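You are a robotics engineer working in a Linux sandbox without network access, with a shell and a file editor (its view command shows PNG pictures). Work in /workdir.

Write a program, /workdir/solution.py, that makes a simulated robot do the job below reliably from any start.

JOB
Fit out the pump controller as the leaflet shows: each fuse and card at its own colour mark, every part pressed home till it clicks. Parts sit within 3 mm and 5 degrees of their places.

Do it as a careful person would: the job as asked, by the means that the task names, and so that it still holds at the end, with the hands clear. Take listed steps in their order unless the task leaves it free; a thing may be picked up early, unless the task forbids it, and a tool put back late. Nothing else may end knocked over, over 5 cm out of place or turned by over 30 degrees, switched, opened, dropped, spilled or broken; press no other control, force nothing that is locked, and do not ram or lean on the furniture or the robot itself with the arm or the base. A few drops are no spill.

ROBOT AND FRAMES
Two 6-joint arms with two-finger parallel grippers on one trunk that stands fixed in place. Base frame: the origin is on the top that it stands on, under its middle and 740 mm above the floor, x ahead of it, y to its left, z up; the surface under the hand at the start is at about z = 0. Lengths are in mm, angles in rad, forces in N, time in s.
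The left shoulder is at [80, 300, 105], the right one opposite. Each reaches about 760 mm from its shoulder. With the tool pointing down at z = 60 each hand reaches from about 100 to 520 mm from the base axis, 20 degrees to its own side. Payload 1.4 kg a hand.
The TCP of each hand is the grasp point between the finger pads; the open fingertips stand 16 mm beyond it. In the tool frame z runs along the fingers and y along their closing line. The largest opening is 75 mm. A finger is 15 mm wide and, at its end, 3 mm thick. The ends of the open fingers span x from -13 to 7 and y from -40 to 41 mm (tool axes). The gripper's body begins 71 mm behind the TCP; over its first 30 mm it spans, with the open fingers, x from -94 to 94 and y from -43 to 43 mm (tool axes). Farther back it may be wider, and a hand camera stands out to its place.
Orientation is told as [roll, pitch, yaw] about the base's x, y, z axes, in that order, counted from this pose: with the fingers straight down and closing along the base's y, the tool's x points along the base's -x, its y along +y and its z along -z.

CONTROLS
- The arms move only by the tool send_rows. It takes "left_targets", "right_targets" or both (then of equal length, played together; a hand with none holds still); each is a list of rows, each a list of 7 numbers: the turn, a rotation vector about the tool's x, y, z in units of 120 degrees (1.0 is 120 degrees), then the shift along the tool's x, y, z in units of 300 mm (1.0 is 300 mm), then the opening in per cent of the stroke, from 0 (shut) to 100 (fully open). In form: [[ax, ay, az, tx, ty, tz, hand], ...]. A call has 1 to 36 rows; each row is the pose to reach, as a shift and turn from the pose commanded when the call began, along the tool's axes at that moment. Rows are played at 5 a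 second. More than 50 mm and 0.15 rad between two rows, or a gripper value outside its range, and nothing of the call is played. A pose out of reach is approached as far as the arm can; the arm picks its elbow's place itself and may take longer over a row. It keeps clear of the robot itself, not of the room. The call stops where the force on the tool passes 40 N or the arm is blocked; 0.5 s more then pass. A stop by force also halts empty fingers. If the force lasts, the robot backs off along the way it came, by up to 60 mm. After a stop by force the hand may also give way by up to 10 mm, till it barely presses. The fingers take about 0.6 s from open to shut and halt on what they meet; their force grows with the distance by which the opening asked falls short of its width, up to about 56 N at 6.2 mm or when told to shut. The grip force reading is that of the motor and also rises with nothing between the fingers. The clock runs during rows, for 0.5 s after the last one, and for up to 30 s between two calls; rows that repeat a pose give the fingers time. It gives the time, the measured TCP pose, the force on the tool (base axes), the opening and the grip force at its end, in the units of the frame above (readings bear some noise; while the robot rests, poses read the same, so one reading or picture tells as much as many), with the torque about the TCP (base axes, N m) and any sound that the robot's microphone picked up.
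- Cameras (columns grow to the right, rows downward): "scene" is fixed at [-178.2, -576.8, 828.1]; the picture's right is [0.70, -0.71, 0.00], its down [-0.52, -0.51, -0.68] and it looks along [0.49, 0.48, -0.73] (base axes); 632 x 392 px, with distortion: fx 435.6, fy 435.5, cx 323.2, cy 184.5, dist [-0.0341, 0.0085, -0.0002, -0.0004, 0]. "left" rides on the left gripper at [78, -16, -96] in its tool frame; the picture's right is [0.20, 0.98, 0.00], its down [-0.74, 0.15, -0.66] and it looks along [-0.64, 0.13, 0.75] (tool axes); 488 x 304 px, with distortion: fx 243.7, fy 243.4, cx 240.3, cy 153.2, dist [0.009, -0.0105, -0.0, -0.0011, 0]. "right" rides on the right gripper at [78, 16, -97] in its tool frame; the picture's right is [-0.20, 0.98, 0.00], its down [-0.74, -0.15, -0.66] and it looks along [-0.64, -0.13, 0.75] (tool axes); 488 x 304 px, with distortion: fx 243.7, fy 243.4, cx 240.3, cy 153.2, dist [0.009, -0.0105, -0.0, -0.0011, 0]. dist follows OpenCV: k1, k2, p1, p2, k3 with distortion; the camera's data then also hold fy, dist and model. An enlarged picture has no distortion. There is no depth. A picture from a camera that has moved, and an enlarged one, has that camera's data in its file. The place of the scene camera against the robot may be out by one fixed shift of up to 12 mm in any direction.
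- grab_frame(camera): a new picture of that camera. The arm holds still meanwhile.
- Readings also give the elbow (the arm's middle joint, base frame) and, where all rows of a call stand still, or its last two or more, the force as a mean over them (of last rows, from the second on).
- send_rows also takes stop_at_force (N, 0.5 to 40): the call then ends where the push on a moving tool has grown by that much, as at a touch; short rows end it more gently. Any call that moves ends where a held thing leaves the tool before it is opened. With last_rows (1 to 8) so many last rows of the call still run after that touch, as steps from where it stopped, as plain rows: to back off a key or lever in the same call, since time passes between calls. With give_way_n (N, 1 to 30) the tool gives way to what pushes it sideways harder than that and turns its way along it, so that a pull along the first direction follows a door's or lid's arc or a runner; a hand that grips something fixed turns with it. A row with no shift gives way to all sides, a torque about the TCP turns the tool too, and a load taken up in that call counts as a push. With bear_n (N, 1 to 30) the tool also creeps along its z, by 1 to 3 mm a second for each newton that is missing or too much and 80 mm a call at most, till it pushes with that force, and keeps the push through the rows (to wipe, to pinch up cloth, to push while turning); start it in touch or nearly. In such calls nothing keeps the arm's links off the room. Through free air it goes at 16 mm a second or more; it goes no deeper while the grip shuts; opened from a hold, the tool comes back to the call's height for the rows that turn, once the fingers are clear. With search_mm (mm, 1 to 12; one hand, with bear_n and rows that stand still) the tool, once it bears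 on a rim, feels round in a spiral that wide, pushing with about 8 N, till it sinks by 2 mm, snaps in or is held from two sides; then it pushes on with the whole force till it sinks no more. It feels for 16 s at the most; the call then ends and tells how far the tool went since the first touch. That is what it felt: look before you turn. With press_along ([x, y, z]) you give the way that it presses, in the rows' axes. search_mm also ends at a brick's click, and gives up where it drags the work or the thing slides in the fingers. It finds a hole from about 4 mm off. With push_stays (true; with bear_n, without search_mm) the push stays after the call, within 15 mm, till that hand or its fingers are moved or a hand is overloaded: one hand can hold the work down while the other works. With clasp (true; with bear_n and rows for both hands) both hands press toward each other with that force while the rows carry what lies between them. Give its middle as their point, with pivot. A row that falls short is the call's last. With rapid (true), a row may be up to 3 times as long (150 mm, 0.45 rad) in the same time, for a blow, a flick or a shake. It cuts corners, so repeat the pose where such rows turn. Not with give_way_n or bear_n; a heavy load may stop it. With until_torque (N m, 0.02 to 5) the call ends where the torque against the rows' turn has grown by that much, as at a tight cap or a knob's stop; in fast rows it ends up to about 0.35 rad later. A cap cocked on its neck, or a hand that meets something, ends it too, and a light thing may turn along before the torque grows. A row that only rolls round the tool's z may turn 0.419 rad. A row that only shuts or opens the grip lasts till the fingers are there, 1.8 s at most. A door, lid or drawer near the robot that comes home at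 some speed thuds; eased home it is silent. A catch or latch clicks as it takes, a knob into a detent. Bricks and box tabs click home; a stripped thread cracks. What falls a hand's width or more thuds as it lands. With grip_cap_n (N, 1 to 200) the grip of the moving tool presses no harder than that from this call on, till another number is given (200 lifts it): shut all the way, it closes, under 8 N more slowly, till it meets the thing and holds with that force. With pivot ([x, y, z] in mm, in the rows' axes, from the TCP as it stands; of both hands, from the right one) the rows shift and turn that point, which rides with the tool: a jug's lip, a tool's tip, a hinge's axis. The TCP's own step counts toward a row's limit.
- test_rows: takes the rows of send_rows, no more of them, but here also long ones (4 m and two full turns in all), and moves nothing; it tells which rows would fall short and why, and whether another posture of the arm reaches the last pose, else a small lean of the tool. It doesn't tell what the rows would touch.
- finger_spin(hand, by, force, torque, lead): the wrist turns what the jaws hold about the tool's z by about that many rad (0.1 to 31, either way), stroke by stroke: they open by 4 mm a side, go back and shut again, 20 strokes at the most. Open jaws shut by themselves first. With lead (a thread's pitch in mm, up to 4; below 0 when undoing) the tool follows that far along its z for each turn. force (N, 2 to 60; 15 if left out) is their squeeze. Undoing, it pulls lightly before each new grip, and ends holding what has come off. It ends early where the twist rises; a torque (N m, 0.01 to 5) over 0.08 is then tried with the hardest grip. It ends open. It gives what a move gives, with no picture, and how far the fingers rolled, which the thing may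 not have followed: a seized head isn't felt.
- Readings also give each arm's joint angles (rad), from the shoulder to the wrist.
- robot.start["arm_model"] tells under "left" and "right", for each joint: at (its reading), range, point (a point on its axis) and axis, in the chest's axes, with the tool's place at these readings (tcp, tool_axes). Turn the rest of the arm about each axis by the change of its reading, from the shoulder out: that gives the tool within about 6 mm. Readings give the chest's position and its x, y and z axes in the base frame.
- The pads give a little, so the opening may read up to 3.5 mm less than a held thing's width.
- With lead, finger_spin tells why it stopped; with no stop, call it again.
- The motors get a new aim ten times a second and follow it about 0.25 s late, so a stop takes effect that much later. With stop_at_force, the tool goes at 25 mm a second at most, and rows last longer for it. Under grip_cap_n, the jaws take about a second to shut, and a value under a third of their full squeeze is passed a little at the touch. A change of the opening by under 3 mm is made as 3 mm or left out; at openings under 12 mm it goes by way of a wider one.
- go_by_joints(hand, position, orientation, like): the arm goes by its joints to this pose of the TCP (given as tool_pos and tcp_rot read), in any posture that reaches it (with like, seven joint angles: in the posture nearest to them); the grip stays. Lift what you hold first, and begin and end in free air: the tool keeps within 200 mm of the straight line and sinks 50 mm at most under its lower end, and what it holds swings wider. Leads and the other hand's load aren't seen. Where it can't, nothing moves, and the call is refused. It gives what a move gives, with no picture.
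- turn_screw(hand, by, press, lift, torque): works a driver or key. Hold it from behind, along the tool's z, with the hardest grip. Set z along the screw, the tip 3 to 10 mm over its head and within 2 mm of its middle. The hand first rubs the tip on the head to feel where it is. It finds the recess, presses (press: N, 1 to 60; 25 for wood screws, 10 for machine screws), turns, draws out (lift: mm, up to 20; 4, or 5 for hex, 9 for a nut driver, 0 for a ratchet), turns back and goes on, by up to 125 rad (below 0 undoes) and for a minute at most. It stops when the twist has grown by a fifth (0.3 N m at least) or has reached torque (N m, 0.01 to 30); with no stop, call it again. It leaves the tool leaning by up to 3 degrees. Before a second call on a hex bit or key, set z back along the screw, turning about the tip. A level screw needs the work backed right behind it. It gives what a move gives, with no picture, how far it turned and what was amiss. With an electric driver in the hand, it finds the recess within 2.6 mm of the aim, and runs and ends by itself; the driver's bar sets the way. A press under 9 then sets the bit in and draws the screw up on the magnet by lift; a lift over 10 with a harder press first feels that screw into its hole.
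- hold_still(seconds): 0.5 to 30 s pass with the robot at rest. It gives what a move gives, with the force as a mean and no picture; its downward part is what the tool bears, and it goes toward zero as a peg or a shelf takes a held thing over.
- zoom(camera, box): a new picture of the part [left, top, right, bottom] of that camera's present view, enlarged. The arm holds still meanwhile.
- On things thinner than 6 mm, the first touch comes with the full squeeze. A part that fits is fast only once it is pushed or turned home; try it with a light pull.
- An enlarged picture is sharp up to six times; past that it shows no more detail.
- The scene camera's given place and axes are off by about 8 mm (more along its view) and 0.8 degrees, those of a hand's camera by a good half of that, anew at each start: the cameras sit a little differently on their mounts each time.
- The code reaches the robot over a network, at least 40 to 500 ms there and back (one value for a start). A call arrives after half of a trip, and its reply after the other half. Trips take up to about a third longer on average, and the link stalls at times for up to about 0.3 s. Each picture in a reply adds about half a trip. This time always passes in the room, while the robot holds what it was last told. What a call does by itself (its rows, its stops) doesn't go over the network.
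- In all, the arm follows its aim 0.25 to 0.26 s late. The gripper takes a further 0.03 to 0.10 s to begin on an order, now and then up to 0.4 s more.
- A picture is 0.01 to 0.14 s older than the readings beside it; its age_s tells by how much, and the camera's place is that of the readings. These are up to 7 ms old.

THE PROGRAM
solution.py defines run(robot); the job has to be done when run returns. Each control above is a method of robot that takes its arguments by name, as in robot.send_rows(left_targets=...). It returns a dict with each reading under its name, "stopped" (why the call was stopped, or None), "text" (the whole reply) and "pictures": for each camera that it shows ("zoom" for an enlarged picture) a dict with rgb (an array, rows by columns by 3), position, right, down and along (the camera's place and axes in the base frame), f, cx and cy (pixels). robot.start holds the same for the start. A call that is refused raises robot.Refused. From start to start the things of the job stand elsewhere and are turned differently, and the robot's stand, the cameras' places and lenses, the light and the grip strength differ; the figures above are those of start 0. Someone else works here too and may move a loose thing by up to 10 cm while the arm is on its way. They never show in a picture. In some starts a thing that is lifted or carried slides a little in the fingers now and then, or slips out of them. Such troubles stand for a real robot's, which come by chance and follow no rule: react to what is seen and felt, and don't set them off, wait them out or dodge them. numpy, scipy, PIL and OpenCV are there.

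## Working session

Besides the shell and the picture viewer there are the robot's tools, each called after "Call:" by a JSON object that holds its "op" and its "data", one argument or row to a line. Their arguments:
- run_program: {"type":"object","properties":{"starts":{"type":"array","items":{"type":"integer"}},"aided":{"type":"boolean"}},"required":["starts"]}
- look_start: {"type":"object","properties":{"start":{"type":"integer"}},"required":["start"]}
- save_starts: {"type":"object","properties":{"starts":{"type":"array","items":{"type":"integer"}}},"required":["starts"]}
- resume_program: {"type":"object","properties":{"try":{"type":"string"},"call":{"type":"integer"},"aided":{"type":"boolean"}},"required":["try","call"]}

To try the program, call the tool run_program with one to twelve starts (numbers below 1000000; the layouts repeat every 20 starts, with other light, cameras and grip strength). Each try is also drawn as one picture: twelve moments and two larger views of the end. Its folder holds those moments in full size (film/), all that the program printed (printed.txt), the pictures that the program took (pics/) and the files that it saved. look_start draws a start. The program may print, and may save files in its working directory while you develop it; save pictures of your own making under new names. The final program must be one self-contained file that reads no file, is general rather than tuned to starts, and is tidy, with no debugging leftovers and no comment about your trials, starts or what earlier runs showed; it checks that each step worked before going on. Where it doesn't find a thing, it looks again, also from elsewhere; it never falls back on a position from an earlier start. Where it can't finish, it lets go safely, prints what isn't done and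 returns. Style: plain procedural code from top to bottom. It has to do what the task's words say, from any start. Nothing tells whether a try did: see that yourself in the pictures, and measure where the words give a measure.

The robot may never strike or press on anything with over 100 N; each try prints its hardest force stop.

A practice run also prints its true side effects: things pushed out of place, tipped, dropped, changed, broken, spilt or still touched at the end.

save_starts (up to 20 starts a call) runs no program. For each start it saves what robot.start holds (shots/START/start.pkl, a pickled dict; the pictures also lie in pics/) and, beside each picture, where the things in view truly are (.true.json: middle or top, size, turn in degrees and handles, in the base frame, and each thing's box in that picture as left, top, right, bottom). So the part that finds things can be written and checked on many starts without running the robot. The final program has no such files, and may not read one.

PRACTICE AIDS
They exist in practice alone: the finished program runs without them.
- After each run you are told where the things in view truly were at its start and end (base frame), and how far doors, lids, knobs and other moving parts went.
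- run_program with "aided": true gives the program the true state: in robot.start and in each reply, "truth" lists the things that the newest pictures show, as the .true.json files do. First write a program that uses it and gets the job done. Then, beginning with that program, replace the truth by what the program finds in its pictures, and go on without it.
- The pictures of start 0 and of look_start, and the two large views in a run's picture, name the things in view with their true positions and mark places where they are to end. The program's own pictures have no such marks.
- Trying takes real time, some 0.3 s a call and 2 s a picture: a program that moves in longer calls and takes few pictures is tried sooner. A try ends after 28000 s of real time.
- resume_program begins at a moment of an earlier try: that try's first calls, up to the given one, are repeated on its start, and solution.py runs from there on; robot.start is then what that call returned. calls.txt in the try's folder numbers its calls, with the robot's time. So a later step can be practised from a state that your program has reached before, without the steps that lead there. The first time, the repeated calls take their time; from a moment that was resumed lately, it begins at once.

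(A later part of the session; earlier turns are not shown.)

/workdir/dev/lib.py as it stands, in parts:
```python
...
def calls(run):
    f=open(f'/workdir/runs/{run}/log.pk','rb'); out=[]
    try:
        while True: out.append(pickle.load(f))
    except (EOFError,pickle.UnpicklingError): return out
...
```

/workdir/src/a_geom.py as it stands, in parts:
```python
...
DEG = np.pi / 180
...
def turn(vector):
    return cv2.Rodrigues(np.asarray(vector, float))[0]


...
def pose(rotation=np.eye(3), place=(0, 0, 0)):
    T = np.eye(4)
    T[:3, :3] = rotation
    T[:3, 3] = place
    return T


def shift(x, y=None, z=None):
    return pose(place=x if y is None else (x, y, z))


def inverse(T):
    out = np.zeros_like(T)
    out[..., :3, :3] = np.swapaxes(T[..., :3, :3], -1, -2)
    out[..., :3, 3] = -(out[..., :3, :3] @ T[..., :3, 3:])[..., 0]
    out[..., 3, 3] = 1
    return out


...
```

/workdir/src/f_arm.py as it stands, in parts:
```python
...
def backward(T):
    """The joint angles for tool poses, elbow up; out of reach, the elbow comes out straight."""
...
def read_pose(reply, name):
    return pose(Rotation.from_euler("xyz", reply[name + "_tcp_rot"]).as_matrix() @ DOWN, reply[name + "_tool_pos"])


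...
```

Call:
{"op": "run_program", "data": {
  "starts": [18,7,8,5,17,4,38,27],
  "aided": true
}}

```text
start 18: the program ran to its end; ended at 475 s after 239 calls; force stops 0; side effects: none; picture: runs/013_start18/film.png
truly, at the start (base frame, mm): converter module middle [411.0, 224.0, 18.0], turned 42.0 degrees; wireless module middle [179.0, 220.0, 8.0], turned -13.0 degrees; processor module middle [454.0, 105.0, 17.0], turned 150.0 degrees; finned cooler middle [278.0, 213.0, 19.0], turned -2.0 degrees; red blade fuse middle [288.0, -457.0, 11.0], turned -42.0 degrees; yellow blade fuse middle [325.0, -342.0, 20.0], turned -90.0 degrees; blue blade fuse middle [139.0, -564.0, 3.0], turned -46.0 degrees; green blade fuse middle [253.0, -376.0, 11.0], turned -70.0 degrees; terminal plug middle [207.0, -323.0, 14.0], turned -137.0 degrees; terminal plug middle [355.0, -401.0, 15.0], turned 7.0 degrees; terminal plug middle [305.0, -564.0, 7.0], turned -75.0 degrees; terminal plug middle [210.0, -395.0, 15.0], turned 52.0 degrees; cube relay middle [520.0, -313.0, 21.0], turned -134.0 degrees; cube relay middle [395.0, -398.0, 29.0], turned -90.0 degrees; cube relay middle [448.0, -420.0, 21.0], turned 172.0 degrees; cube relay middle [395.0, -508.0, 29.0], turned -90.0 degrees
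truly, at the end (base frame, mm): converter module middle [411.0, 224.0, 18.0], turned 42.0 degrees; wireless module middle [280.0, -118.0, 33.0], turned -91.0 degrees; processor module middle [454.0, 105.0, 17.0], turned 150.0 degrees; finned cooler middle [278.0, 213.0, 19.0], turned -2.0 degrees; red blade fuse middle [288.0, -457.0, 11.0], turned -42.0 degrees; blue blade fuse middle [139.0, -564.0, 3.0], turned -46.0 degrees; green blade fuse middle [253.0, -376.0, 11.0], turned -70.0 degrees; terminal plug middle [204.0, -323.0, 13.0], turned -145.0 degrees; terminal plug middle [355.0, -401.0, 15.0], turned 7.0 degrees; terminal plug middle [305.0, -564.0, 7.0], turned -75.0 degrees; terminal plug middle [210.0, -396.0, 15.0], turned 52.0 degrees; cube relay middle [520.0, -314.0, 21.0], turned -141.0 degrees; cube relay middle [384.0, -165.0, 51.0], turned -90.0 degrees; cube relay middle [449.0, -421.0, 21.0], turned 172.0 degrees; cube relay middle [395.0, -508.0, 29.0], turned -90.0 degrees; red output card middle [214.0, 75.0, 12.0], turned -17.0 degrees

start 7: the program ran to its end; ended at 331 s after 146 calls; force stops 0; side effects: ctl card red is still touched; picture: runs/013_start7/film.png
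truly, at the start (base frame, mm): converter module middle [419.0, 322.0, 18.0], turned -46.0 degrees; wireless module middle [175.0, 263.0, 8.0], turned -174.0 degrees; processor module middle [512.0, 297.0, 17.0], turned -45.0 degrees; red blade fuse middle [345.0, -322.0, 11.0], turned 100.0 degrees; yellow blade fuse middle [325.0, -242.0, 20.0], turned -90.0 degrees; blue blade fuse middle [356.0, -424.0, 11.0], turned -42.0 degrees; green blade fuse middle [330.0, -267.0, 11.0], turned 53.0 degrees; terminal plug middle [159.0, -178.0, 7.0], turned -29.0 degrees; terminal plug middle [224.0, -317.0, 15.0], turned -89.0 degrees; terminal plug middle [373.0, -482.0, 7.0], turned 21.0 degrees; terminal plug middle [316.0, -500.0, 7.0], turned 160.0 degrees; cube relay middle [511.0, -209.0, 21.0], turned 155.0 degrees; cube relay middle [446.0, -297.0, 21.0], turned -142.0 degrees; cube relay middle [511.0, -290.0, 21.0], turned -122.0 degrees; cube relay middle [464.0, -343.0, 21.0], turned 82.0 degrees; red output card middle [331.0, 172.0, 32.0], turned -90.0 degrees
truly, at the end (base frame, mm): converter module middle [419.0, 322.0, 18.0], turned -46.0 degrees; wireless module middle [175.0, 263.0, 8.0], turned -174.0 degrees; processor module middle [512.0, 297.0, 17.0], turned -45.0 degrees; finned cooler middle [156.0, 321.0, 11.0], turned 60.0 degrees; yellow blade fuse middle [303.0, -103.0, 24.0], turned -90.0 degrees; terminal plug middle [159.0, -178.0, 7.0], turned -29.0 degrees; terminal plug middle [373.0, -482.0, 7.0], turned 21.0 degrees; terminal plug middle [316.0, -500.0, 7.0], turned 160.0 degrees; cube relay middle [511.0, -209.0, 21.0], turned 155.0 degrees; cube relay middle [447.0, -297.0, 21.0], turned -141.0 degrees; cube relay middle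 [511.0, -290.0, 21.0], turned -121.0 degrees; cube relay middle [464.0, -343.0, 21.0], turned 74.0 degrees; red output card middle [368.0, 101.0, 68.0], turned -90.0 degrees; yellow input card middle [427.0, 205.0, 12.0], turned 85.0 degrees; controller backplane middle [330.0, -50.0, 21.0], turned -90.0 degrees; controller kit board middle [375.0, -50.0, 11.0], turned -90.0 degrees

start 8: the program ran to its end; ended at 340 s after 147 calls; force stops 0; side effects: ctl relay is still touched; picture: runs/013_start8/film.png
truly, at the start (base frame, mm): converter module middle [479.0, 263.0, 18.0], turned -74.0 degrees; wireless module middle [205.0, 289.0, 11.0], turned 24.0 degrees; processor module middle [483.0, 210.0, 17.0], turned -177.0 degrees; finned cooler middle [321.0, 272.0, 20.0], turned -90.0 degrees; red blade fuse middle [343.0, -411.0, 11.0], turned -89.0 degrees; yellow blade fuse middle [345.0, -244.0, 11.0], turned -36.0 degrees; blue blade fuse middle [379.0, -504.0, 3.0], turned 48.0 degrees; green blade fuse middle [235.0, -363.0, 11.0], turned 119.0 degrees; terminal plug middle [301.0, -238.0, 15.0], turned 28.0 degrees; terminal plug middle [179.0, -402.0, 7.0], turned -103.0 degrees; terminal plug middle [174.0, -357.0, 7.0], turned 103.0 degrees; terminal plug middle [172.0, -306.0, 7.0], turned 124.0 degrees; cube relay middle [456.0, -71.0, 21.0], turned -178.0 degrees; cube relay middle [395.0, -298.0, 29.0], turned -90.0 degrees; cube relay middle [444.0, -328.0, 21.0], turned -132.0 degrees; cube relay middle [452.0, -278.0, 21.0], turned 173.0 degrees
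truly, at the end (base frame, mm): converter module middle [384.0, -20.0, 37.0], turned -90.0 degrees; wireless module middle [205.0, 289.0, 11.0], turned 24.0 degrees; processor module middle [483.0, 210.0, 17.0], turned -177.0 degrees; finned cooler middle [321.0, 272.0, 20.0], turned -90.0 degrees; red blade fuse middle [343.0, -411.0, 11.0], turned -89.0 degrees; yellow blade fuse middle [346.0, -244.0, 11.0], turned -36.0 degrees; blue blade fuse middle [379.0, -504.0, 3.0], turned 48.0 degrees; green blade fuse middle [235.0, -363.0, 11.0], turned 119.0 degrees; terminal plug middle [301.0, -238.0, 15.0], turned 28.0 degrees; terminal plug middle [179.0, -402.0, 7.0], turned -103.0 degrees; terminal plug middle [174.0, -357.0, 7.0], turned 103.0 degrees; terminal plug middle [172.0, -306.0, 7.0], turned 124.0 degrees; cube relay middle [456.0, -71.0, 21.0], turned -178.0 degrees; cube relay middle [395.0, -226.0, 65.0], turned -91.0 degrees; cube relay middle [452.0, -278.0, 21.0], turned 173.0 degrees; red output card middle [327.0, 221.0, 17.0], turned -175.0 degrees

start 5: the program ran to its end; ended at 336 s after 150 calls; force stops 0; side effects: ctl relay is still touched; picture: runs/013_start5/film.png
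truly, at the start (base frame, mm): converter module middle [468.0, 350.0, 19.0], turned -139.0 degrees; wireless module middle [176.0, 302.0, 8.0], turned -122.0 degrees; processor module middle [437.0, 230.0, 17.0], turned -91.0 degrees; finned cooler middle [213.0, 395.0, 14.0], turned -99.0 degrees; red blade fuse middle [319.0, -277.0, 11.0], turned 81.0 degrees; yellow blade fuse middle [365.0, -209.0, 11.0], turned -120.0 degrees; blue blade fuse middle [298.0, -476.0, 3.0], turned -134.0 degrees; green blade fuse middle [280.0, -240.0, 11.0], turned 170.0 degrees; terminal plug middle [165.0, -215.0, 7.0], turned 129.0 degrees; terminal plug middle [198.0, -231.0, 11.0], turned -176.0 degrees; terminal plug middle [219.0, -297.0, 15.0], turned 169.0 degrees; cube relay middle [502.0, -77.0, 21.0], turned 154.0 degrees; cube relay middle [449.0, -297.0, 21.0], turned 126.0 degrees; cube relay middle [459.0, -230.0, 21.0], turned -164.0 degrees; cube relay middle [395.0, -358.0, 29.0], turned -90.0 degrees; red output card middle [331.0, 222.0, 32.0], turned -90.0 degrees
truly, at the end (base frame, mm): converter module middle [382.0, 31.0, 39.0], turned -92.0 degrees; wireless module middle [176.0, 302.0, 8.0], turned -122.0 degrees; processor module middle [437.0, 230.0, 17.0], turned -91.0 degrees; finned cooler middle [213.0, 395.0, 14.0], turned -99.0 degrees; red blade fuse middle [319.0, -278.0, 11.0], turned 81.0 degrees; yellow blade fuse middle [365.0, -210.0, 11.0], turned -120.0 degrees; green blade fuse middle [280.0, -240.0, 11.0], turned 170.0 degrees; terminal plug middle [165.0, -215.0, 7.0], turned 129.0 degrees; terminal plug middle [196.0, -227.0, 7.0], turned -180.0 degrees; terminal plug middle [219.0, -297.0, 15.0], turned 169.0 degrees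; cube relay middle [502.0, -77.0, 21.0], turned 154.0 degrees; cube relay middle [448.0, -297.0, 21.0], turned 127.0 degrees; cube relay middle [459.0, -230.0, 21.0], turned -164.0 degrees; cube relay middle [387.0, -115.0, 67.0], turned -91.0 degrees; red output card middle [331.0, 222.0, 32.0], turned -90.0 degrees; white sensor card middle [257.0, 264.0, 17.0], turned 174.0 degrees

start 17: the program ran to its end; ended at 570 s after 239 calls; force stops 0; side effects: none; picture: runs/013_start17/film.png
truly, at the start (base frame, mm): converter module middle [390.0, 359.0, 10.0], turned 38.0 degrees; wireless module middle [161.0, 262.0, 8.0], turned -171.0 degrees; processor module middle [535.0, 214.0, 17.0], turned 32.0 degrees; finned cooler middle [318.0, 327.0, 19.0], turned -148.0 degrees; red blade fuse middle [293.0, -327.0, 11.0], turned -152.0 degrees; yellow blade fuse middle [325.0, -242.0, 20.0], turned -90.0 degrees; green blade fuse middle [325.0, -298.0, 20.0], turned -90.0 degrees; terminal plug middle [179.0, -235.0, 7.0], turned 23.0 degrees; terminal plug middle [158.0, -274.0, 7.0], turned 117.0 degrees; terminal plug middle [375.0, -454.0, 7.0], turned -59.0 degrees; cube relay middle [478.0, -253.0, 21.0], turned -139.0 degrees; cube relay middle [395.0, -298.0, 29.0], turned -90.0 degrees; cube relay middle [510.0, -299.0, 21.0], turned -177.0 degrees; cube relay middle [447.0, -329.0, 21.0], turned -145.0 degrees; red output card middle [281.0, 155.0, 19.0], turned 11.0 degrees; white sensor card middle [125.0, 41.0, 4.0], turned 106.0 degrees
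truly, at the end (base frame, mm): converter module middle [390.0, 359.0, 10.0], turned 38.0 degrees; wireless module middle [161.0, 262.0, 8.0], turned -171.0 degrees; processor module middle [535.0, 214.0, 17.0], turned 32.0 degrees; finned cooler middle [318.0, 327.0, 19.0], turned -148.0 degrees; yellow blade fuse middle [333.0, -100.0, 33.0], turned -90.0 degrees; green blade fuse middle [333.0, -172.0, 34.0], turned -90.0 degrees; terminal plug middle [179.0, -235.0, 7.0], turned 23.0 degrees; terminal plug middle [158.0, -274.0, 7.0], turned 117.0 degrees; cube relay middle [478.0, -254.0, 21.0], turned -139.0 degrees; cube relay middle [510.0, -299.0, 21.0], turned -177.0 degrees; white sensor card middle [125.0, 41.0, 4.0], turned 106.0 degrees; yellow input card middle [377.0, 190.0, 17.0], turned -97.0 degrees; controller backplane middle [331.0, -50.0, 21.0], turned -90.0 degrees; controller kit board middle [375.0, -50.0, 11.0], turned -90.0 degrees; pump controller leaflet middle [643.0, -50.0, 133.0], turned -90.0 degrees

start 4: the program ran to its end; ended at 48 s after 26 calls; force stops 0; side effects: none; picture: runs/013_start4/film.png
truly, at the start (base frame, mm): converter module middle [369.0, 115.0, 18.0], turned 177.0 degrees; wireless module middle [294.0, 54.0, 16.0], turned -157.0 degrees; processor module middle [467.0, -1.0, 17.0], turned 170.0 degrees; finned cooler middle [134.0, 84.0, 11.0], turned -76.0 degrees; red blade fuse middle [308.0, -585.0, 11.0], turned -80.0 degrees; yellow blade fuse middle [341.0, -468.0, 11.0], turned 52.0 degrees; blue blade fuse middle [352.0, -612.0, 11.0], turned -45.0 degrees; green blade fuse middle [284.0, -503.0, 11.0], turned 178.0 degrees; terminal plug middle [209.0, -397.0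, 15.0], turned 30.0 degrees; terminal plug middle [391.0, -656.0, 7.0], turned 102.0 degrees; terminal plug middle [253.0, -691.0, 7.0], turned 64.0 degrees; terminal plug middle [349.0, -544.0, 15.0], turned -90.0 degrees; cube relay middle [504.0, -412.0, 21.0], turned 111.0 degrees; cube relay middle [487.0, -513.0, 21.0], turned 156.0 degrees; cube relay middle [395.0, -554.0, 29.0], turned -90.0 degrees; cube relay middle [425.0, -509.0, 21.0], turned 138.0 degrees
truly, at the end (base frame, mm): converter module middle [369.0, 115.0, 18.0], turned 177.0 degrees; wireless module middle [294.0, 54.0, 16.0], turned -157.0 degrees; processor module middle [467.0, -1.0, 17.0], turned 170.0 degrees; finned cooler middle [134.0, 84.0, 11.0], turned -76.0 degrees; red blade fuse middle [308.0, -585.0, 11.0], turned -80.0 degrees; yellow blade fuse middle [341.0, -468.0, 11.0], turned 52.0 degrees; blue blade fuse middle [352.0, -612.0, 11.0], turned -45.0 degrees; green blade fuse middle [284.0, -503.0, 11.0], turned 178.0 degrees; terminal plug middle [209.0, -397.0, 15.0], turned 30.0 degrees; terminal plug middle [391.0, -656.0, 7.0], turned 102.0 degrees; terminal plug middle [253.0, -691.0, 7.0], turned 64.0 degrees; terminal plug middle [349.0, -544.0, 15.0], turned -90.0 degrees; cube relay middle [504.0, -412.0, 21.0], turned 111.0 degrees; cube relay middle [487.0, -513.0, 21.0], turned 156.0 degrees; cube relay middle [395.0, -554.0, 29.0], turned -90.0 degrees; cube relay middle [425.0, -509.0, 21.0], turned 138.0 degrees

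start 38: the program ran to its end; ended at 615 s after 240 calls; force stops 0; side effects: none; picture: runs/013_start38/film.png
truly, at the start (base frame, mm): converter module middle [411.0, 224.0, 18.0], turned 42.0 degrees; wireless module middle [179.0, 220.0, 8.0], turned -13.0 degrees; processor module middle [454.0, 105.0, 17.0], turned 150.0 degrees; finned cooler middle [278.0, 213.0, 19.0], turned -2.0 degrees; red blade fuse middle [288.0, -457.0, 11.0], turned -42.0 degrees; yellow blade fuse middle [325.0, -342.0, 20.0], turned -90.0 degrees; blue blade fuse middle [139.0, -564.0, 3.0], turned -46.0 degrees; green blade fuse middle [253.0, -376.0, 11.0], turned -70.0 degrees; terminal plug middle [207.0, -323.0, 14.0], turned -137.0 degrees; terminal plug middle [355.0, -401.0, 15.0], turned 7.0 degrees; terminal plug middle [305.0, -564.0, 7.0], turned -75.0 degrees; terminal plug middle [210.0, -395.0, 15.0], turned 52.0 degrees; cube relay middle [520.0, -313.0, 21.0], turned -134.0 degrees; cube relay middle [395.0, -398.0, 29.0], turned -90.0 degrees; cube relay middle [448.0, -420.0, 21.0], turned 172.0 degrees; cube relay middle [395.0, -508.0, 29.0], turned -90.0 degrees
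truly, at the end (base frame, mm): converter module middle [411.0, 223.0, 18.0], turned 42.0 degrees; processor module middle [280.0, -53.0, 34.0], turned -90.0 degrees; finned cooler middle [280.0, -54.0, 48.0], turned 89.0 degrees; red blade fuse middle [288.0, -458.0, 11.0], turned -42.0 degrees; yellow blade fuse middle [325.0, -343.0, 20.0], turned -90.0 degrees; green blade fuse middle [253.0, -376.0, 11.0], turned -70.0 degrees; terminal plug middle [202.0, -326.0, 11.0], turned -150.0 degrees; terminal plug middle [355.0, -401.0, 15.0], turned 7.0 degrees; terminal plug middle [210.0, -396.0, 15.0], turned 52.0 degrees; cube relay middle [520.0, -314.0, 21.0], turned -137.0 degrees; cube relay middle [395.0, -399.0, 29.0], turned -90.0 degrees; cube relay middle [448.0, -421.0, 21.0], turned 173.0 degrees; cube relay middle [395.0, -509.0, 29.0], turned -90.0 degrees; red output card middle [213.0, 74.0, 12.0], turned -17.0 degrees; white sensor card middle [101.0, 80.0, 4.0], turned -162.0 degrees; yellow input card middle [376.0, 77.0, 17.0], turned -84.0 degrees

start 27: the program ran to its end; ended at 74 s after 43 calls; force stops 0; side effects: ctl radio is still touched; picture: runs/013_start27/film.png
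truly, at the start (base frame, mm): converter module middle [419.0, 322.0, 18.0], turned -46.0 degrees; wireless module middle [175.0, 263.0, 8.0], turned -174.0 degrees; processor module middle [512.0, 297.0, 17.0], turned -45.0 degrees; finned cooler middle [156.0, 321.0, 11.0], turned 60.0 degrees; red blade fuse middle [345.0, -322.0, 11.0], turned 100.0 degrees; blue blade fuse middle [356.0, -424.0, 11.0], turned -42.0 degrees; green blade fuse middle [330.0, -267.0, 11.0], turned 53.0 degrees; terminal plug middle [159.0, -178.0, 7.0], turned -29.0 degrees; terminal plug middle [224.0, -317.0, 15.0], turned -89.0 degrees; terminal plug middle [373.0, -482.0, 7.0], turned 21.0 degrees; terminal plug middle [316.0, -500.0, 7.0], turned 160.0 degrees; cube relay middle [511.0, -209.0, 21.0], turned 155.0 degrees; cube relay middle [446.0, -297.0, 21.0], turned -142.0 degrees; cube relay middle [511.0, -290.0, 21.0], turned -122.0 degrees; cube relay middle [464.0, -343.0, 21.0], turned 82.0 degrees; red output card middle [331.0, 172.0, 32.0], turned -90.0 degrees
truly, at the end (base frame, mm): converter module middle [419.0, 322.0, 18.0], turned -46.0 degrees; wireless module middle [501.0, 269.0, 89.0], turned 170.0 degrees; processor module middle [512.0, 297.0, 17.0], turned -45.0 degrees; finned cooler middle [156.0, 321.0, 11.0], turned 60.0 degrees; terminal plug middle [159.0, -178.0, 7.0], turned -29.0 degrees; terminal plug middle [224.0, -317.0, 15.0], turned -89.0 degrees; terminal plug middle [373.0, -482.0, 7.0], turned 21.0 degrees; cube relay middle [446.0, -297.0, 21.0], turned -142.0 degrees; cube relay middle [511.0, -290.0, 21.0], turned -122.0 degrees; cube relay middle [464.0, -343.0, 21.0], turned 82.0 degrees; red output card middle [331.0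, 172.0, 32.0], turned -90.0 degrees; white sensor card middle [258.0, 240.0, 16.0], turned 11.0 degrees; yellow input card middle [427.0, 205.0, 12.0], turned 85.0 degrees; controller backplane middle [330.0, -50.0, 21.0], turned -90.0 degrees; controller kit board middle [375.0, -50.0, 11.0], turned -90.0 degrees; pump controller leaflet middle [643.0, -50.0, 133.0], turned -90.0 degrees
```

```bash
cd /workdir; cat > dev/wig.py <<'E'
import sys,re,glob
for f in sorted(glob.glob(f'/workdir/runs/{sys.argv[1]}_start*/notes.txt')):
    print('==',f.split('/')[-2]); row=''
    for l in open(f):
        l=re.sub(r' +',' ',l[12:].strip()); w=l.split()
        if len(w)<2: continue
        m=re.search(r'rot \[(.*?)\] pos \[(.*?)\]( \[(.*?)\] \S+ (\S+))?',l)
        if m:
            r=[float(x) for x in m[1].split()]; p=[float(x) for x in m[2].split()]; F=[float(x) for x in m[4].split(',')] if m[4] else None
            if w[1]=='hover':
                if row: print(row)
                row='h %4.1f %4.1f %4.1f y%4.1f'%(*p,r[2])
            elif w[1] in('touch','WIGGLE','sunk'): row+=' |%s %4.1f %4.1f %4.1f F%2.0f%s'%(l.split(' rot')[0][-1] if w[1]=='WIGGLE' else '',*p,F[2],' SNAP' if 'snap' in l else '')
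            elif w[1]=='reset': row+=' | %4.1f'%p[2]
            elif w[1]=='stuck': row+=' stuck'
        elif w[1] in('found','RESULT','again') or 'Error' in l or (w[1]=='STOPPED' and 'as much as' not in l and 'sank' not in l):
            if row: print(row); row=''
            print(l[:130])
    print(row)
E
python dev/wig.py 013
```

```text
== 013_start17
p13 found yellow fuse 1.05 0.56 [-0.04 0.19 0.98]
p14 again 1.42 0.56 0.29 0.75
h  0.7 -1.6 12.4 y 0.1 | -0.0 -2.0  7.9 F 4 |1  0.5 -2.4  6.8 F 8 |  0.8 -2.6  6.8 F 9 |  8.3
h  0.4  0.5 12.2 y 0.2 |  0.0  1.4  7.1 F 4 |2  0.7 -1.5  1.2 F 0 SNAP |  1.1 -1.0  0.6 F 7 |  1.1
h  0.6 -1.0 13.7 y-0.2 |  0.3 -0.3  7.2 F 3 |3  0.5 -0.4  6.7 F 4 |  0.7 -0.6  5.8 F 7 |  8.6
h  0.3  2.0 11.2 y 0.3 |  0.7  2.7  7.8 F 4 |0  1.2  2.2  7.5 F 4 |  1.1  2.2  7.0 F 7 |  8.6
h  1.2 -2.3 11.7 y 0.7 |  2.3 -1.4  7.8 F 4 |1  3.1 -2.6  6.8 F 8 |  2.8 -2.1  6.8 F 8 |  8.1
h  1.4 -0.8 14.6 y-0.6 |  1.6 -0.3  7.8 F 4 |2  2.2 -1.4  6.8 F10 |  2.0 -1.4  6.8 F 8 |  8.9
h  1.5  0.8 12.6 y 0.1 |  0.4  0.3  7.4 F 3 |3  0.5 -0.1  6.5 F 3 |  0.5  0.2  5.8 F 6 |  8.4
h -0.4 -0.3 13.6 y-0.1 | -0.1  0.2  7.3 F 3 |0  0.4 -0.1  5.5 F 6 |  0.5 -0.1  5.3 F 8 |  7.6
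h -0.8 -1.0 12.1 y 0.1 |  0.0  0.4  6.9 F 5 |1  0.5 -0.2  4.6 F 8 |  0.5 -0.2  4.6 F 9 |  6.7
h -2.1 -0.9 11.4 y 0.2 |  0.3  0.5  7.2 F 2 |2  0.6  0.0  1.7 F-1 SNAP |  0.5  0.6  0.7 F 6 |  1.9 stuck
h  2.2  0.7 11.1 y 0.1 |  2.4  0.0  8.0 F 5 |3  3.1  0.3  7.8 F 4 |  3.3  0.2  7.2 F 6 |  9.2
h  1.0 -1.5 11.2 y 0.0 |  0.6 -1.2  7.2 F 4 |0  1.0 -1.1  6.0 F 6 |  1.3 -0.5 -1.0 F16 SNAP |  0.9
p22 RESULT yellow fuse 0.54 [-0.1 -0.16 0.13] [ 0.06 -0.29 1.22]
p23 found green fuse 2.08 0.47 [0.2 0.81 0.56]
p24 again 1.79 0.60 0.45 0.35
h  1.2 -1.2 12.3 y-0.1 |  2.3 -0.8  7.6 F 5 |1  2.6 -1.6  6.9 F 8 |  2.5 -1.4  6.7 F 9 |  7.8
h  0.6 -0.5 11.3 y-0.0 |  0.4  0.1  6.7 F 3 |2  0.3 -1.6  1.3 F 1 SNAP |  0.9 -1.2  0.7 F 7 |  1.3
h  0.6  0.7 12.5 y 0.7 |  0.4  0.9  7.2 F 3 |3  0.3  0.8  6.2 F 4 |  0.3  0.9  5.8 F 7 |  8.1
h  0.3 -1.8 10.4 y 0.2 |  0.2 -1.1  6.8 F 4 |0  0.8 -1.7  6.0 F 5 |  0.7 -1.4  5.5 F 8 |  7.3
h  2.0 -0.8 11.0 y 0.0 |  1.3 -1.2  7.7 F 5 |1  2.1 -2.1  6.7 F 9 |  2.0 -1.9  6.7 F10 |  7.8
h  0.7 -1.1 10.9 y-0.6 |  0.3 -0.7  7.0 F 4 |2  0.2 -1.3  1.3 F-1 SNAP |  0.9 -1.1  0.7 F 6 |  1.0
h  1.8 -0.8 13.6 y 0.8 |  0.6 -0.6  7.1 F 3 |3  0.3  0.1  6.5 F 1 |  0.3 -0.3  5.6 F 7 |  8.2
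h  0.5  0.8 10.1 y-0.5 |  0.3  1.3  7.3 F 3 |0  0.5  0.4  5.6 F 5 |  0.5  0.4  5.4 F 8 |  7.1
h  0.9 -1.4 11.5 y-0.4 |  0.4 -1.2  7.2 F 3 |1  0.8 -1.2  4.9 F 8 |  0.8 -1.4  4.9 F 9 |  7.0
h -0.1  0.8 12.0 y-0.5 |  0.2  0.9  6.8 F 4 |2  1.4 -0.7 -0.3 F10 SNAP |  1.4 -0.7 -0.2 F 8 |  1.3
h -1.5 -1.1 12.9 y-0.1 |  0.1 -0.7  6.8 F 3 |3  0.2 -0.8  6.4 F 4 |  0.4 -0.6  6.0 F 7 |  7.4
h -1.0  0.2 10.6 y 0.6 |  0.3  0.5  6.8 F 4 |0  0.5  0.1  5.6 F 4 |  0.8 -0.5 -1.1 F19 SNAP |  0.9
p32 RESULT green fuse 0.53 [-0.64 -0.19 0.74] [-0.17 -0.14 1.49]

== 013_start18
p13 found wireless 0.74 0.55 [0.01 0.02 1. ]
p14 again 1.53 0.52 1.33 2.52
h -0.1 -0.2  8.7 y-0.3 | -0.2 -0.3  6.6 F 4 |2  0.8 -0.1  1.6 F 1 SNAP |  0.9 -0.3  0.9 F 5 |  1.4 stuck
h  0.9  1.7 12.1 y-0.2 |  2.2 -0.3  7.0 F 2 |3  2.0 -0.2  6.2 F 5 |  1.9 -0.2  5.9 F 7 |  8.7
h  0.9  0.2  8.6 y-0.5 |  1.0 -0.3  6.7 F 3 |0  1.3 -0.6  5.3 F 6 |  1.3 -0.6  4.9 F 7 |  7.7
h  0.6  1.2  8.5 y 0.1 |  1.2 -0.3  6.9 F 3 |1  2.1  0.1  4.3 F 8 |  2.1  0.1  4.3 F 9 |  6.3
h  1.9 -0.2  9.0 y 0.6 |  1.7 -0.5  7.9 F 4 |2  3.2  0.2  2.8 F12 |  3.2  0.2  2.8 F10 |  5.5
h -0.0  1.7  8.8 y-0.4 | -0.1  0.9  8.4 F 4 |3  0.7 -0.5  6.3 F 3 |  0.8 -0.8  5.7 F 6 |  7.8
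h  1.9  0.3  9.7 y-0.1 |  1.3 -0.3  7.0 F 3 |0  1.7 -0.5  4.9 F 4 |  1.7 -0.5  4.7 F 8 |  7.8
h  0.7  1.4  8.6 y-0.2 |  0.6 -0.4  7.4 F 3 |1  1.6 -0.4  3.4 F 8 |  1.9 -0.2  3.4 F 9 |  5.7
h  0.8 -0.6  9.0 y-0.3 |  1.0 -0.7  7.2 F 3 |2  1.7 -0.2  1.9 F 0 SNAP |  1.4 -0.8  1.4 F 5 |  1.6 stuck
h -0.1 -1.3 13.8 y-0.3 | -0.4 -0.8  7.2 F 2 |3  1.0 -0.8  6.0 F 3 |  0.6 -1.0  5.6 F 6 |  8.3
h  1.9 -0.3  9.1 y 0.1 |  2.1 -0.8  6.9 F 3 |0  1.9 -0.7  5.8 F 5 |  2.1 -0.6  5.5 F 8 |  9.6
h  2.2 -0.7  8.6 y-0.5 |  2.2 -0.9  7.4 F 4 |1  2.7 -0.3  4.9 F 8 |  2.1 -0.6 -0.4 F14 SNAP |  2.1
p22 RESULT wireless 0.54 [-1.61 -0.35 -0.84] [1.24 0.27 3.28]
p23 found relay 2.19 0.48 [ 0.04 0.04 -1. ]
p24 again 2.18 0.48 0.51 1.66
h  2.6 -10.5 21.6 y-0.7 |  2.8 -9.9 21.3 F-1 |2  3.5 -9.5 21.5 F-1 |  3.6 -9.5 21.5 F-0 | 21.5
h  4.7 -7.5 28.4 y-0.7 |  4.7 -7.5 28.4 F-2 |3  4.7 -7.4 28.4 F-1 |  4.7 -7.4 28.4 F-2 | 28.4
h  3.7 -0.6 29.9 y 0.1 |  3.5 -0.7 29.7 F-0 |0  3.0 -0.5 28.7 F 0 |  3.0 -0.4 28.7 F-0 | 28.6
h  2.9  1.2 30.2 y 0.1 |  2.9  1.3 30.1 F-1 |1  2.9  1.3 30.1 F-1 |  2.9  1.3 30.1 F-1 | 30.0
h  2.5  3.0 30.2 y 0.5 |  2.5  3.0 30.1 F-0 |2  2.2  2.9 29.8 F-0 |  2.2  2.9 29.8 F 0 | 29.7
h  2.1  3.5 29.6 y 0.2 |  2.1  3.5 29.4 F-1 |3  1.8  3.5 29.1 F-0 |  1.8  3.5 29.1 F 0 | 29.1
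h  1.7  2.6 29.8 y 0.5 |  1.7  2.6 29.7 F-1 |0  1.6  2.8 29.4 F 1 |  1.6  2.8 29.4 F-0 | 29.3
h  1.0  2.7 29.5 y 0.4 |  1.1  2.7 29.4 F 1 |1  1.2  2.9 28.5 F 2 |  1.2  3.0 28.4 F 0 | 28.4
h  0.8  3.2 29.6 y 0.0 |  0.8  3.1 29.5 F-0 |2  0.7  3.0 29.2 F-1 |  0.7  3.0 29.2 F-1 | 29.2
h  0.4  3.1 29.6 y-0.1 |  0.5  3.1 29.5 F 1 |3  0.3  3.3 29.1 F 1 |  0.3  3.3 29.1 F 0 | 28.8
h  0.8  2.6 30.4 y-0.3 |  0.8  2.6 30.4 F 1 |0  0.9  2.6 29.9 F 1 |  0.8  2.6 29.9 F 0 | 29.9
h  1.1  1.4 32.4 y 0.3 |  1.5  1.5 32.3 F 1 |1  1.5  1.5 32.2 F-0 |  1.5  1.5 32.2 F-0 | 32.1
p32 RESULT relay 0.43 [ 2.42 -2.59 0.47] [-0.5 2.23 4.69]

== 013_start27
p13 found wireless 0.87 0.51 [-0.03 -0.02 1. ]
p14 again 1.38 0.63 1.82 2.61
p18 found processor 2.69 0.65 [-0.01 0.04 1. ]

== 013_start38
p13 found processor 2.58 0.59 [-0. 0.03 1. ]
p14 again 2.63 0.55 0.38 0.83
h -0.2 -0.6 15.9 y-0.1 | -0.1 -1.2  6.1 F 3 |2 -0.3 -1.4  3.1 F11 | -0.2 -1.2  3.1 F10 |  4.6
h  0.1  0.6 15.9 y 0.0 |  0.0  0.4  6.3 F 3 |3 -0.3  0.3  5.0 F 3 | -0.3  0.2  4.6 F 7 |  4.9
h  0.2  0.6 10.9 y-0.5 | -0.2 -0.6  6.2 F 5 |0 -0.2 -0.8  4.9 F 5 | -0.2 -0.8  4.7 F 8 |  7.1
h -0.5  2.3  8.7 y 0.2 |  0.3  1.2  7.0 F 4 |1 -0.1 -0.5  2.8 F 7 | -0.1 -0.5  2.7 F 9 |  3.8
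h  0.0 -1.1 10.7 y 0.7 | -0.0 -1.9  6.2 F 3 |2 -0.3 -4.2  5.3 F12 | -0.4 -4.2  5.3 F10 |  8.5
h  0.4 -0.9 14.1 y-0.7 |  0.1 -0.5  7.0 F 3 |3 -0.2 -1.0  5.6 F 2 | -0.2 -1.1  5.2 F 7 |  5.9
h  1.9  0.6 11.8 y-0.4 |  0.9 -0.0  6.2 F 3 |0  0.4 -0.4  4.8 F 5 |  0.2 -0.6  4.6 F 9 |  5.7
h -0.1  0.7 11.3 y-0.2 |  0.6  0.0  6.3 F 3 |1 -0.1 -0.2  3.1 F 7 | -0.1 -0.3  3.0 F 8 |  4.3
h -1.2 -0.6 11.7 y 0.0 | -1.0 -1.1  7.6 F 3 |2 -0.1 -1.3  2.9 F12 | -0.1 -1.2  2.9 F10 |  4.5
h -0.7 -1.4 15.2 y-0.1 |  0.2 -1.2  6.4 F 4 |3 -0.3 -1.6  5.5 F 2 | -0.2 -1.7  5.1 F 7 |  8.9
h  1.7  0.4 12.7 y-0.2 |  0.3  0.5  6.2 F 3 |0 -0.1  0.1  4.8 F 5 |  0.1  0.1  4.5 F 7 |  6.5
h  1.5  0.9 10.7 y-0.4 |  1.7 -0.9  7.6 F 4 |1  0.2 -1.1  4.4 F 8 | -0.0 -1.2  2.9 F15 |  5.9
p22 RESULT processor 0.57 [ 1.84 -0.63 0.06] [ 0.19 -0.81 5.93]
p23 found cooler 1.93 0.54 [ 0.03 -0.18 0.98]
p24 again 2.46 0.39 1.17 1.69
h -0.6 -0.5  9.9 y-0.1 | -0.3 -1.1  7.0 F 5 |2  0.2 -0.2  2.2 F10 |  0.2 -0.3  2.3 F10 |  6.2
h -0.2 -1.6 11.2 y-0.1 |  0.5 -1.8  8.8 F 4 |3  0.1 -1.7  8.6 F 3 | -0.4 -1.8  8.5 F 7 |  8.5
h  1.1  1.5 12.7 y-0.8 |  1.6  1.1  8.5 F 4 |0 -0.3  0.6  3.3 F 5 | -0.3  0.5  3.2 F 8 |  4.2
h  0.5 -2.6  9.2 y 0.3 |  0.4 -2.7  8.9 F 5 |1 -0.0 -3.0  7.8 F 8 | -0.0 -3.1  7.8 F 9 |  8.6
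h  0.3 -0.7  9.7 y-0.9 | -0.5  0.5  6.1 F 3 |2 -0.5  0.2  3.9 F-0 SNAP | -0.5  0.0  3.5 F 6 |  3.9
h  1.9  1.7  9.1 y 0.0 |  2.5  0.1  7.2 F 4 |3  0.5  0.5  4.7 F 3 |  0.1  0.3  4.2 F 6 |  4.6
h  1.4 -0.3 11.8 y-0.8 |  1.1 -1.2  6.9 F 4 |0  0.8 -1.2  6.6 F 5 |  0.7 -1.3  6.4 F 8 |  6.0
h  3.0  2.8 13.7 y 0.8 |  2.7  3.1  7.4 F 4 |1  1.6  3.0  7.0 F 7 |  1.6  3.0  6.9 F 8 |  7.2
h  1.5  0.5  9.4 y 0.2 |  0.8  0.2  6.1 F 3 |2  3.0  1.3 -0.1 F 9 |  3.0  1.3  0.0 F 8 |  1.6 stuck stuck
h  1.9  0.1 13.6 y 0.3 |  1.1  0.0  6.1 F 4 |3  1.1 -0.1  5.3 F 3 |  0.8 -0.3  4.8 F 7 |  5.4
h  0.9  0.1  9.4 y 0.2 |  2.0  0.8  5.7 F 0 |0  0.6 -0.0  5.0 F 4 |  0.7 -0.2  4.7 F 7 |  5.5
h  1.0  1.3 11.4 y-0.2 |  0.9  1.1  6.7 F 4 |1  0.5 -0.0  3.0 F 7 |  0.5 -0.2 -0.6 F17 |  1.6
p32 RESULT cooler 0.70 [-2.91 -0.44 -0.57] [0.03 0.42 2.23]

== 013_start4
p13 found wireless 1.95 0.56 [-0.01 0.01 1. ]

== 013_start5
p13 found converter 2.54 0.59 [ 0.04 -0.09 1. ]
p14 again 1.57 0.55 3.49 0.37
h  0.7  2.3  8.1 y 0.6 |  0.7  2.3  7.6 F 3 |1  1.4  2.1  6.6 F 8 |  1.4  2.1  6.6 F 9 |  8.6
h  0.1  1.4  8.4 y 0.1 |  0.2  1.2  7.6 F 4 |2 -0.8 -0.1  6.5 F11 | -1.5 -1.8  5.1 F 8 |  7.6
h  0.8  1.8  8.3 y 0.1 |  1.1  1.3  7.5 F 2 |3  0.6 -0.5  5.7 F 3 |  0.6 -1.0  5.2 F 6 | 10.1
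h  0.1  1.8  9.1 y 0.3 |  1.3  1.0  7.3 F 2 |0  1.6  0.7  6.7 F 4 |  1.5  0.6  6.6 F 8 | 11.5
h  0.0 -0.2  8.5 y 0.7 | -0.3 -0.5  6.3 F 2 |1  0.4 -0.7  3.8 F 7 |  0.4 -0.7  3.7 F 9 |  5.0
h -0.3  0.0  8.8 y-1.0 | -0.2 -0.4  6.3 F 3 |2  0.3 -0.1  1.1 F 2 SNAP |  0.7 -0.5  0.8 F 5 |  1.2 stuck
h  2.1  0.5 10.8 y-0.1 |  1.7 -0.1  6.5 F 3 |3  0.6 -0.4  6.0 F 1 |  1.0 -0.5  5.4 F 6 |  7.3
h -0.2  1.3  8.2 y-0.4 |  0.2  0.0  6.8 F 2 |0  0.2 -0.1  5.2 F 3 |  0.1 -0.5  5.0 F 8 |  7.0
h -0.4 -0.1 10.3 y 0.1 | -0.3 -0.7  6.2 F 3 |1 -0.1 -1.1  3.2 F 7 | -0.1 -1.1  3.2 F 8 |  4.5
h -0.2 -0.1  8.3 y 0.1 | -0.4 -0.3  5.8 F 4 |2  0.1 -1.6 -0.1 F 9 |  0.1 -1.6  0.0 F 9 |  1.5 stuck stuck stuck
h -0.6  1.3 34.8 y 0.1 | -1.6  1.0 18.8 F-1 |3 -0.6 -0.9  5.4 F 2 | -0.4 -0.9  5.1 F 7 |  7.1
h  1.4  1.1  9.2 y-0.5 |  1.9  0.4  7.4 F 2 |0  1.9  0.0  6.4 F 3 |  1.6 -0.2  5.0 F16 |  8.2
p22 RESULT converter 0.68 [ -5.85 -17.16 -0.92] [-1.38 0.72 6.08]
p23 found relay 2.13 0.46 [-0.05 0.05 -1. ]
p24 again 2.52 0.47 0.93 0.37

== 013_start7
p13 found yellow fuse 1.81 0.36 [ 0.14 -0.27 -0.95]
p14 again 1.90 0.60 0.29 0.63
h -0.4  0.1 11.9 y 0.4 |  0.0  1.1  7.0 F 4 |3  0.2  0.8  6.7 F 5 |  0.4  0.7  6.3 F 7 |  8.2
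h  0.9  0.3 11.3 y-0.1 |  1.6  1.3  8.0 F 5 |0  2.2  0.3  7.5 F 5 |  2.0  0.7  7.4 F 8 | 10.2
h -0.1 -0.5 12.8 y 0.4 |  0.1  0.7  7.0 F 4 |1  0.2  0.1  5.3 F 8 |  0.1  0.1  5.3 F 8 |  7.6
h  0.9 -2.7  9.7 y-0.6 |  1.2 -2.6  8.2 F 5 |2  2.9 -3.7  7.1 F10 |  2.9 -3.7  7.1 F 9 |  9.1
h  1.9 -1.1 10.1 y 0.4 |  1.9 -0.5  8.4 F 4 |3  2.2 -0.5  8.1 F 2 |  2.4 -0.6  7.8 F 7 |  8.7
h  0.8 -0.8 13.3 y 0.1 |  0.2 -0.2  7.1 F 4 |0  0.4 -0.8  6.3 F 4 |  0.2 -0.5  6.0 F 9 |  8.2
h  0.8 -1.7 10.1 y-0.5 |  0.3 -1.1  7.7 F 2 |1  0.8 -0.4  5.3 F 7 |  0.8 -0.4  5.3 F 9 |  8.0
h  1.5 -1.6 12.5 y-0.0 |  1.6 -1.7  7.8 F 2 |2  1.9 -2.5  7.0 F10 |  1.9 -2.5  6.9 F10 |  9.2
h  0.0 -1.7 12.1 y 1.0 |  0.3 -1.2  7.6 F 4 |3  0.3 -1.0  6.8 F 3 |  0.5 -1.0  6.3 F 7 |  8.8
h -2.6 -2.0  9.0 y 0.6 | -1.7 -1.2  7.6 F 5 |0 -1.1 -2.0  7.5 F 6 | -1.3 -1.7  7.3 F 7 |  8.9
h  0.3 -2.1 10.3 y 0.3 |  0.1 -0.8  7.5 F 5 |1  0.6 -0.6  5.1 F 7 |  0.8 -0.8  5.0 F 8 |  7.7
h  0.5 -1.5  9.8 y 0.3 |  1.4 -0.5  8.0 F 3 |2  2.4 -1.4  6.8 F10 |  3.4 -2.2  5.5 F19 |  9.6
p22 RESULT yellow fuse 0.37 [ 0.31 -0.07 -0.42] [-9.05 -5.5 -0.26]
p23 found red card 2.89 0.69 [0.02 0. 1. ]
p24 again 2.67 0.42 0.71 1.38

== 013_start8
p13 found converter 2.59 0.63 [-0.04 -0.01 1. ]
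p14 again 2.11 0.55 0.37 1.54
h  0.7  1.8 10.4 y-0.2 |  0.8  1.4  8.1 F 4 |0  0.4  1.4  6.3 F 3 |  0.5  1.2  6.2 F 8 |  7.7
h  1.2  4.2  8.2 y 0.1 |  1.3  3.9  7.8 F 4 |1  1.2  4.1  6.0 F 8 |  1.3  4.2  5.9 F 9 |  9.1
h  0.0 -0.0  8.2 y-0.3 | -0.3 -0.1  7.2 F-0 |2 -0.7 -2.4  6.0 F11 | -0.7 -2.4  6.0 F10 |  9.1
h  1.6  2.0  9.6 y 0.1 |  1.9  1.8  7.2 F-0 |3  1.6  1.2  6.9 F 4 |  1.4  1.1  6.3 F 7 |  7.2
h  0.5 -0.4  8.7 y 0.5 |  0.3 -1.4  7.7 F 3 |0  0.2 -1.3  6.8 F 6 |  0.3 -1.4  6.7 F 9 | 10.6
h -3.5  4.1  9.0 y-0.7 | -2.8  3.6  8.0 F 3 |1 -2.4  4.1  6.0 F 7 | -2.4  4.0  5.9 F 8 |  9.8
h  3.7  1.5  8.2 y-0.2 |  3.2  0.8  7.7 F 3 |2  8.1  0.2  5.1 F 9 |  8.1  0.1  5.1 F10 |  8.7
h -0.3  0.1  9.7 y-0.4 |  0.7 -1.0  7.8 F 3 |3  0.3 -0.6  7.2 F 5 |  0.1 -0.8  6.7 F 5 |  7.4
h  1.4  0.5 10.5 y 0.0 | -2.1  4.4  7.5 F 2 |0 -2.0  4.6  6.4 F 5 | -1.9  4.3  6.0 F 9 |  8.6
h  3.2 -2.5  9.1 y 0.5 |  0.3 -1.3  6.6 F 2 |1  0.6 -0.6  2.0 F 8 |  0.3 -0.7  1.8 F 7 |  3.8
h  7.0 -3.8  9.3 y 0.0 |  3.2 -0.4  6.8 F 4 |2  4.3  3.4  5.8 F 9 |  4.3  3.5  5.8 F10 |  8.3
h  4.7 -3.6 13.2 y-0.1 |  1.0 -1.1  6.7 F 2 |3  0.1 -0.9  4.7 F 2 |  0.3 -1.4  0.8 F14 |  3.6
p22 RESULT converter 0.65 [-0.67 -2.98 -0.5 ] [-0.85 0.3 5.51]
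p23 found relay 2.34 0.55 [ 0.03 -0.1 -0.99]
p24 again 2.46 0.51 0.79 1.47
```

```bash
cd /workdir/dev && cat > t.py <<'E'
from lib import *
C=calls('012_start7'); foot=shift(60,300,0); cmd=None; n=0
for i,(name,k,r) in enumerate(C[1:],1):
    if name!='send_rows' or 'left_targets' not in k: continue
    R=np.array(k['left_targets']); T=read_pose(r,'left'); q=backward(inverse(foot)@T)
    if cmd is not None and 'bear_n' not in k and not r['stopped']:
        cs=np.array([backward(inverse(foot)@cmd@pose(turn(x[:3]*120*DEG),x[3:6]*300)) for x in R]); cmd=cmd@pose(turn(R[-1,:3]*120*DEG),R[-1,3:6]*300)
        d=cs[-1]-cs[max(-3,-len(cs))]
        if n<26: print(i,len(R),''.join('+' if x>0 else '-' for x in d),np.round((q-cs[-1])*1e3,1),np.round((cs[-1]-cs[0])*1e3),r['left_joint angles'][:2]); n+=1
    else: cmd=T if r['stopped'] else None; print('--') if n<26 and cmd is not None else 0
print([r['text'] for name,k,r in C[56:57]])
E
python t.py
```

```text
--
57 8 +--+-+ [ 0.6  7.  -0.6 -4.9 -1.3 -1.3] [  1.  -5. -48.  53.  -0.   1.] [0.848, 0.641]
58 3 -++--+ [-1.9  7.1 -9.2  4.6 -2.9 -2.4] [ -4.   4.   3.  -8. -13.   3.] [0.859, 0.646]
61 6 -++-+- [-2.6  7.5 -6.1  3.2 -8.4  2. ] [-14.  14.  17. -19.  14. -14.] [0.859, 0.644]
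62 6 -++-+- [ -0.6  11.3 -14.2   9.2  -9.4  -2.9] [-14.  14.  17. -19.  14. -14.] [0.857, 0.646]
63 6 -++-+- [ -4.7   7.1 -14.7   5.3 -14.9   1.8] [-14.  14.  16. -19.  14. -14.] [0.862, 0.641]
64 6 -++-+- [ -3.2   8.3 -15.2   7.1  -7.5   1.4] [-14.  14.  17. -19.  14. -14.] [0.857, 0.646]
--
67 8 +--+-+ [ -0.2   6.1   5.2 -11.3   0.   -0.2] [  0.  -4. -49.  53.  -0.   0.] [0.855, 0.635]
68 3 -++--- [  2.   -3.2   8.4 -14.9   2.1   4.9] [ -4.   6.  12. -15.  -9.  -6.] [0.86, 0.637]
71 6 -++-+- [-1.1  3.2  1.6 -6.5 -5.5 -3.1] [-14.  14.  18. -19.  14. -14.] [0.864, 0.644]
72 6 -++-+- [ -2.6  -2.8   6.5 -10.7  -7.3  -5.5] [-14.  14.  17. -19.  14. -14.] [0.862, 0.634]
73 6 -++-+- [ -0.5   0.3   3.4 -11.3  -6.7  -2.5] [-14.  13.  18. -19.  14. -14.] [0.859, 0.642]
74 6 -++-+- [ -2.2   2.5   8.5 -11.1  -9.1   1. ] [-14.  13.  18. -19.  14. -14.] [0.864, 0.641]
--
77 8 +--+-+ [-0.8  7.4  2.2 -6.1 -0.5  0.3] [  1.  -4. -49.  53.  -0.   1.] [0.855, 0.646]
78 4 +-+--- [-1.2  3.9  7.3 -8.4  3.   7. ] [  1. -15.  31. -26. -14. -38.] [0.855, 0.621]
81 6 -++-+- [-1.1 -1.1 -2.8 -2.5 -9.3  2.6] [-14.  14.  17. -19.  14. -14.] [0.853, 0.62]
82 6 -++-+- [-0.6 -2.5  3.5 -7.3 -9.9 -0.2] [-14.  14.  17. -19.  14. -14.] [0.853, 0.625]
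83 6 -++-+- [ -1.4  -3.4  -0.8  -1.1 -11.2  -2.2] [-14.  14.  17. -19.  14. -14.] [0.853, 0.625]
84 6 -++-+- [ 1.  -6.1  2.3 -3.3 -7.9  4. ] [-14.  14.  17. -19.  14. -14.] [0.852, 0.625]
--
87 8 +--+-+ [-1.1  6.5  4.7 -9.6 -1.3 -1. ] [  0.  -4. -49.  53.  -0.   0.] [0.85, 0.623]
88 3 -++--+ [ 1.5 -2.7  2.9 -9.8  2.1 -6.7] [ -5.   5.  12. -16.  -7.   7.] [0.853, 0.625]
91 6 -++--- [ 0.6  2.4  1.4 -7.3  1.   3. ] [-14.  13.  18. -19. -14. -14.] [0.859, 0.63]
92 6 -++--- [ -0.7   1.    4.1 -14.3   3.5   5.2] [-14.  14.  17. -19. -14. -14.] [0.86, 0.625]
93 6 -++--- [ -3.1  -0.8   2.4 -12.4  -0.    2.3] [-14.  14.  17. -19. -14. -14.] [0.86, 0.623]
94 6 -++--- [ 0.4  0.7 -4.5 -6.1  0.9  0.3] [-14.  14.  17. -19. -14. -14.] [0.855, 0.628]
--
97 3 ------ [ 1.2  1.4 -0.  -9.9  0.9 -0.9] [0. 0. 0. 0. 0. 0.] [0.853, 0.618]
98 6 ++-+-+ [ -0.4   4.9   8.8 -17.5   0.4  -0.5] [   1.    0. -158.  159.   -1.    1.] [0.852, 0.621]
["time_s: 133.1\nleft_tool_pos: [288.5, -18.8, 50.0]\nleft_tcp_rot: [0.005, 0.051, 0.005]\nleft_contact_force: [-1.0, 1.1, -0.1]\nleft_torque: [0.05, 0.03, -0.01]\nleft_width: 23.9\nleft_gripper_force: 51.9\nleft_joint angles: [0.85, 0.641, 0.0, 1.285, 1.255, 1.536, 0.853]\nleft_elbow: [176.9, 165.9, 317.0]\nright_tool_pos: [203.4, -345.4, 119.9]\nright_tcp_rot: [0.0, -0.073, -0.3]\nright_contact_force: [-0.3, 0.3, -0.5]\nright_torque: [0.0, 0.03, -0.02]\nright_width: 0.0\nright_gripper_force: 40.3\nright_joint angles: [-0.304, -0.368, 0.0, 2.135, 1.302, 1.571, -0.005]\nright_elbow: [-12.0, -277.0, 350.9]\nleft joints allow a turn about the tool's z of: [2.967, -1.222]\nchest position: [0.1, -0.0, 105.0]\nchest axes: [[1.0, 0.0, 0.0], [0.0, 1.0, 0.0], [0.0, 0.0, 1.0]]\nstopped in row 2 (left hand): the force on the tool changed by as much as was asked; the commanded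 pose now lies on the row's line, as far along as the tool got"]
```

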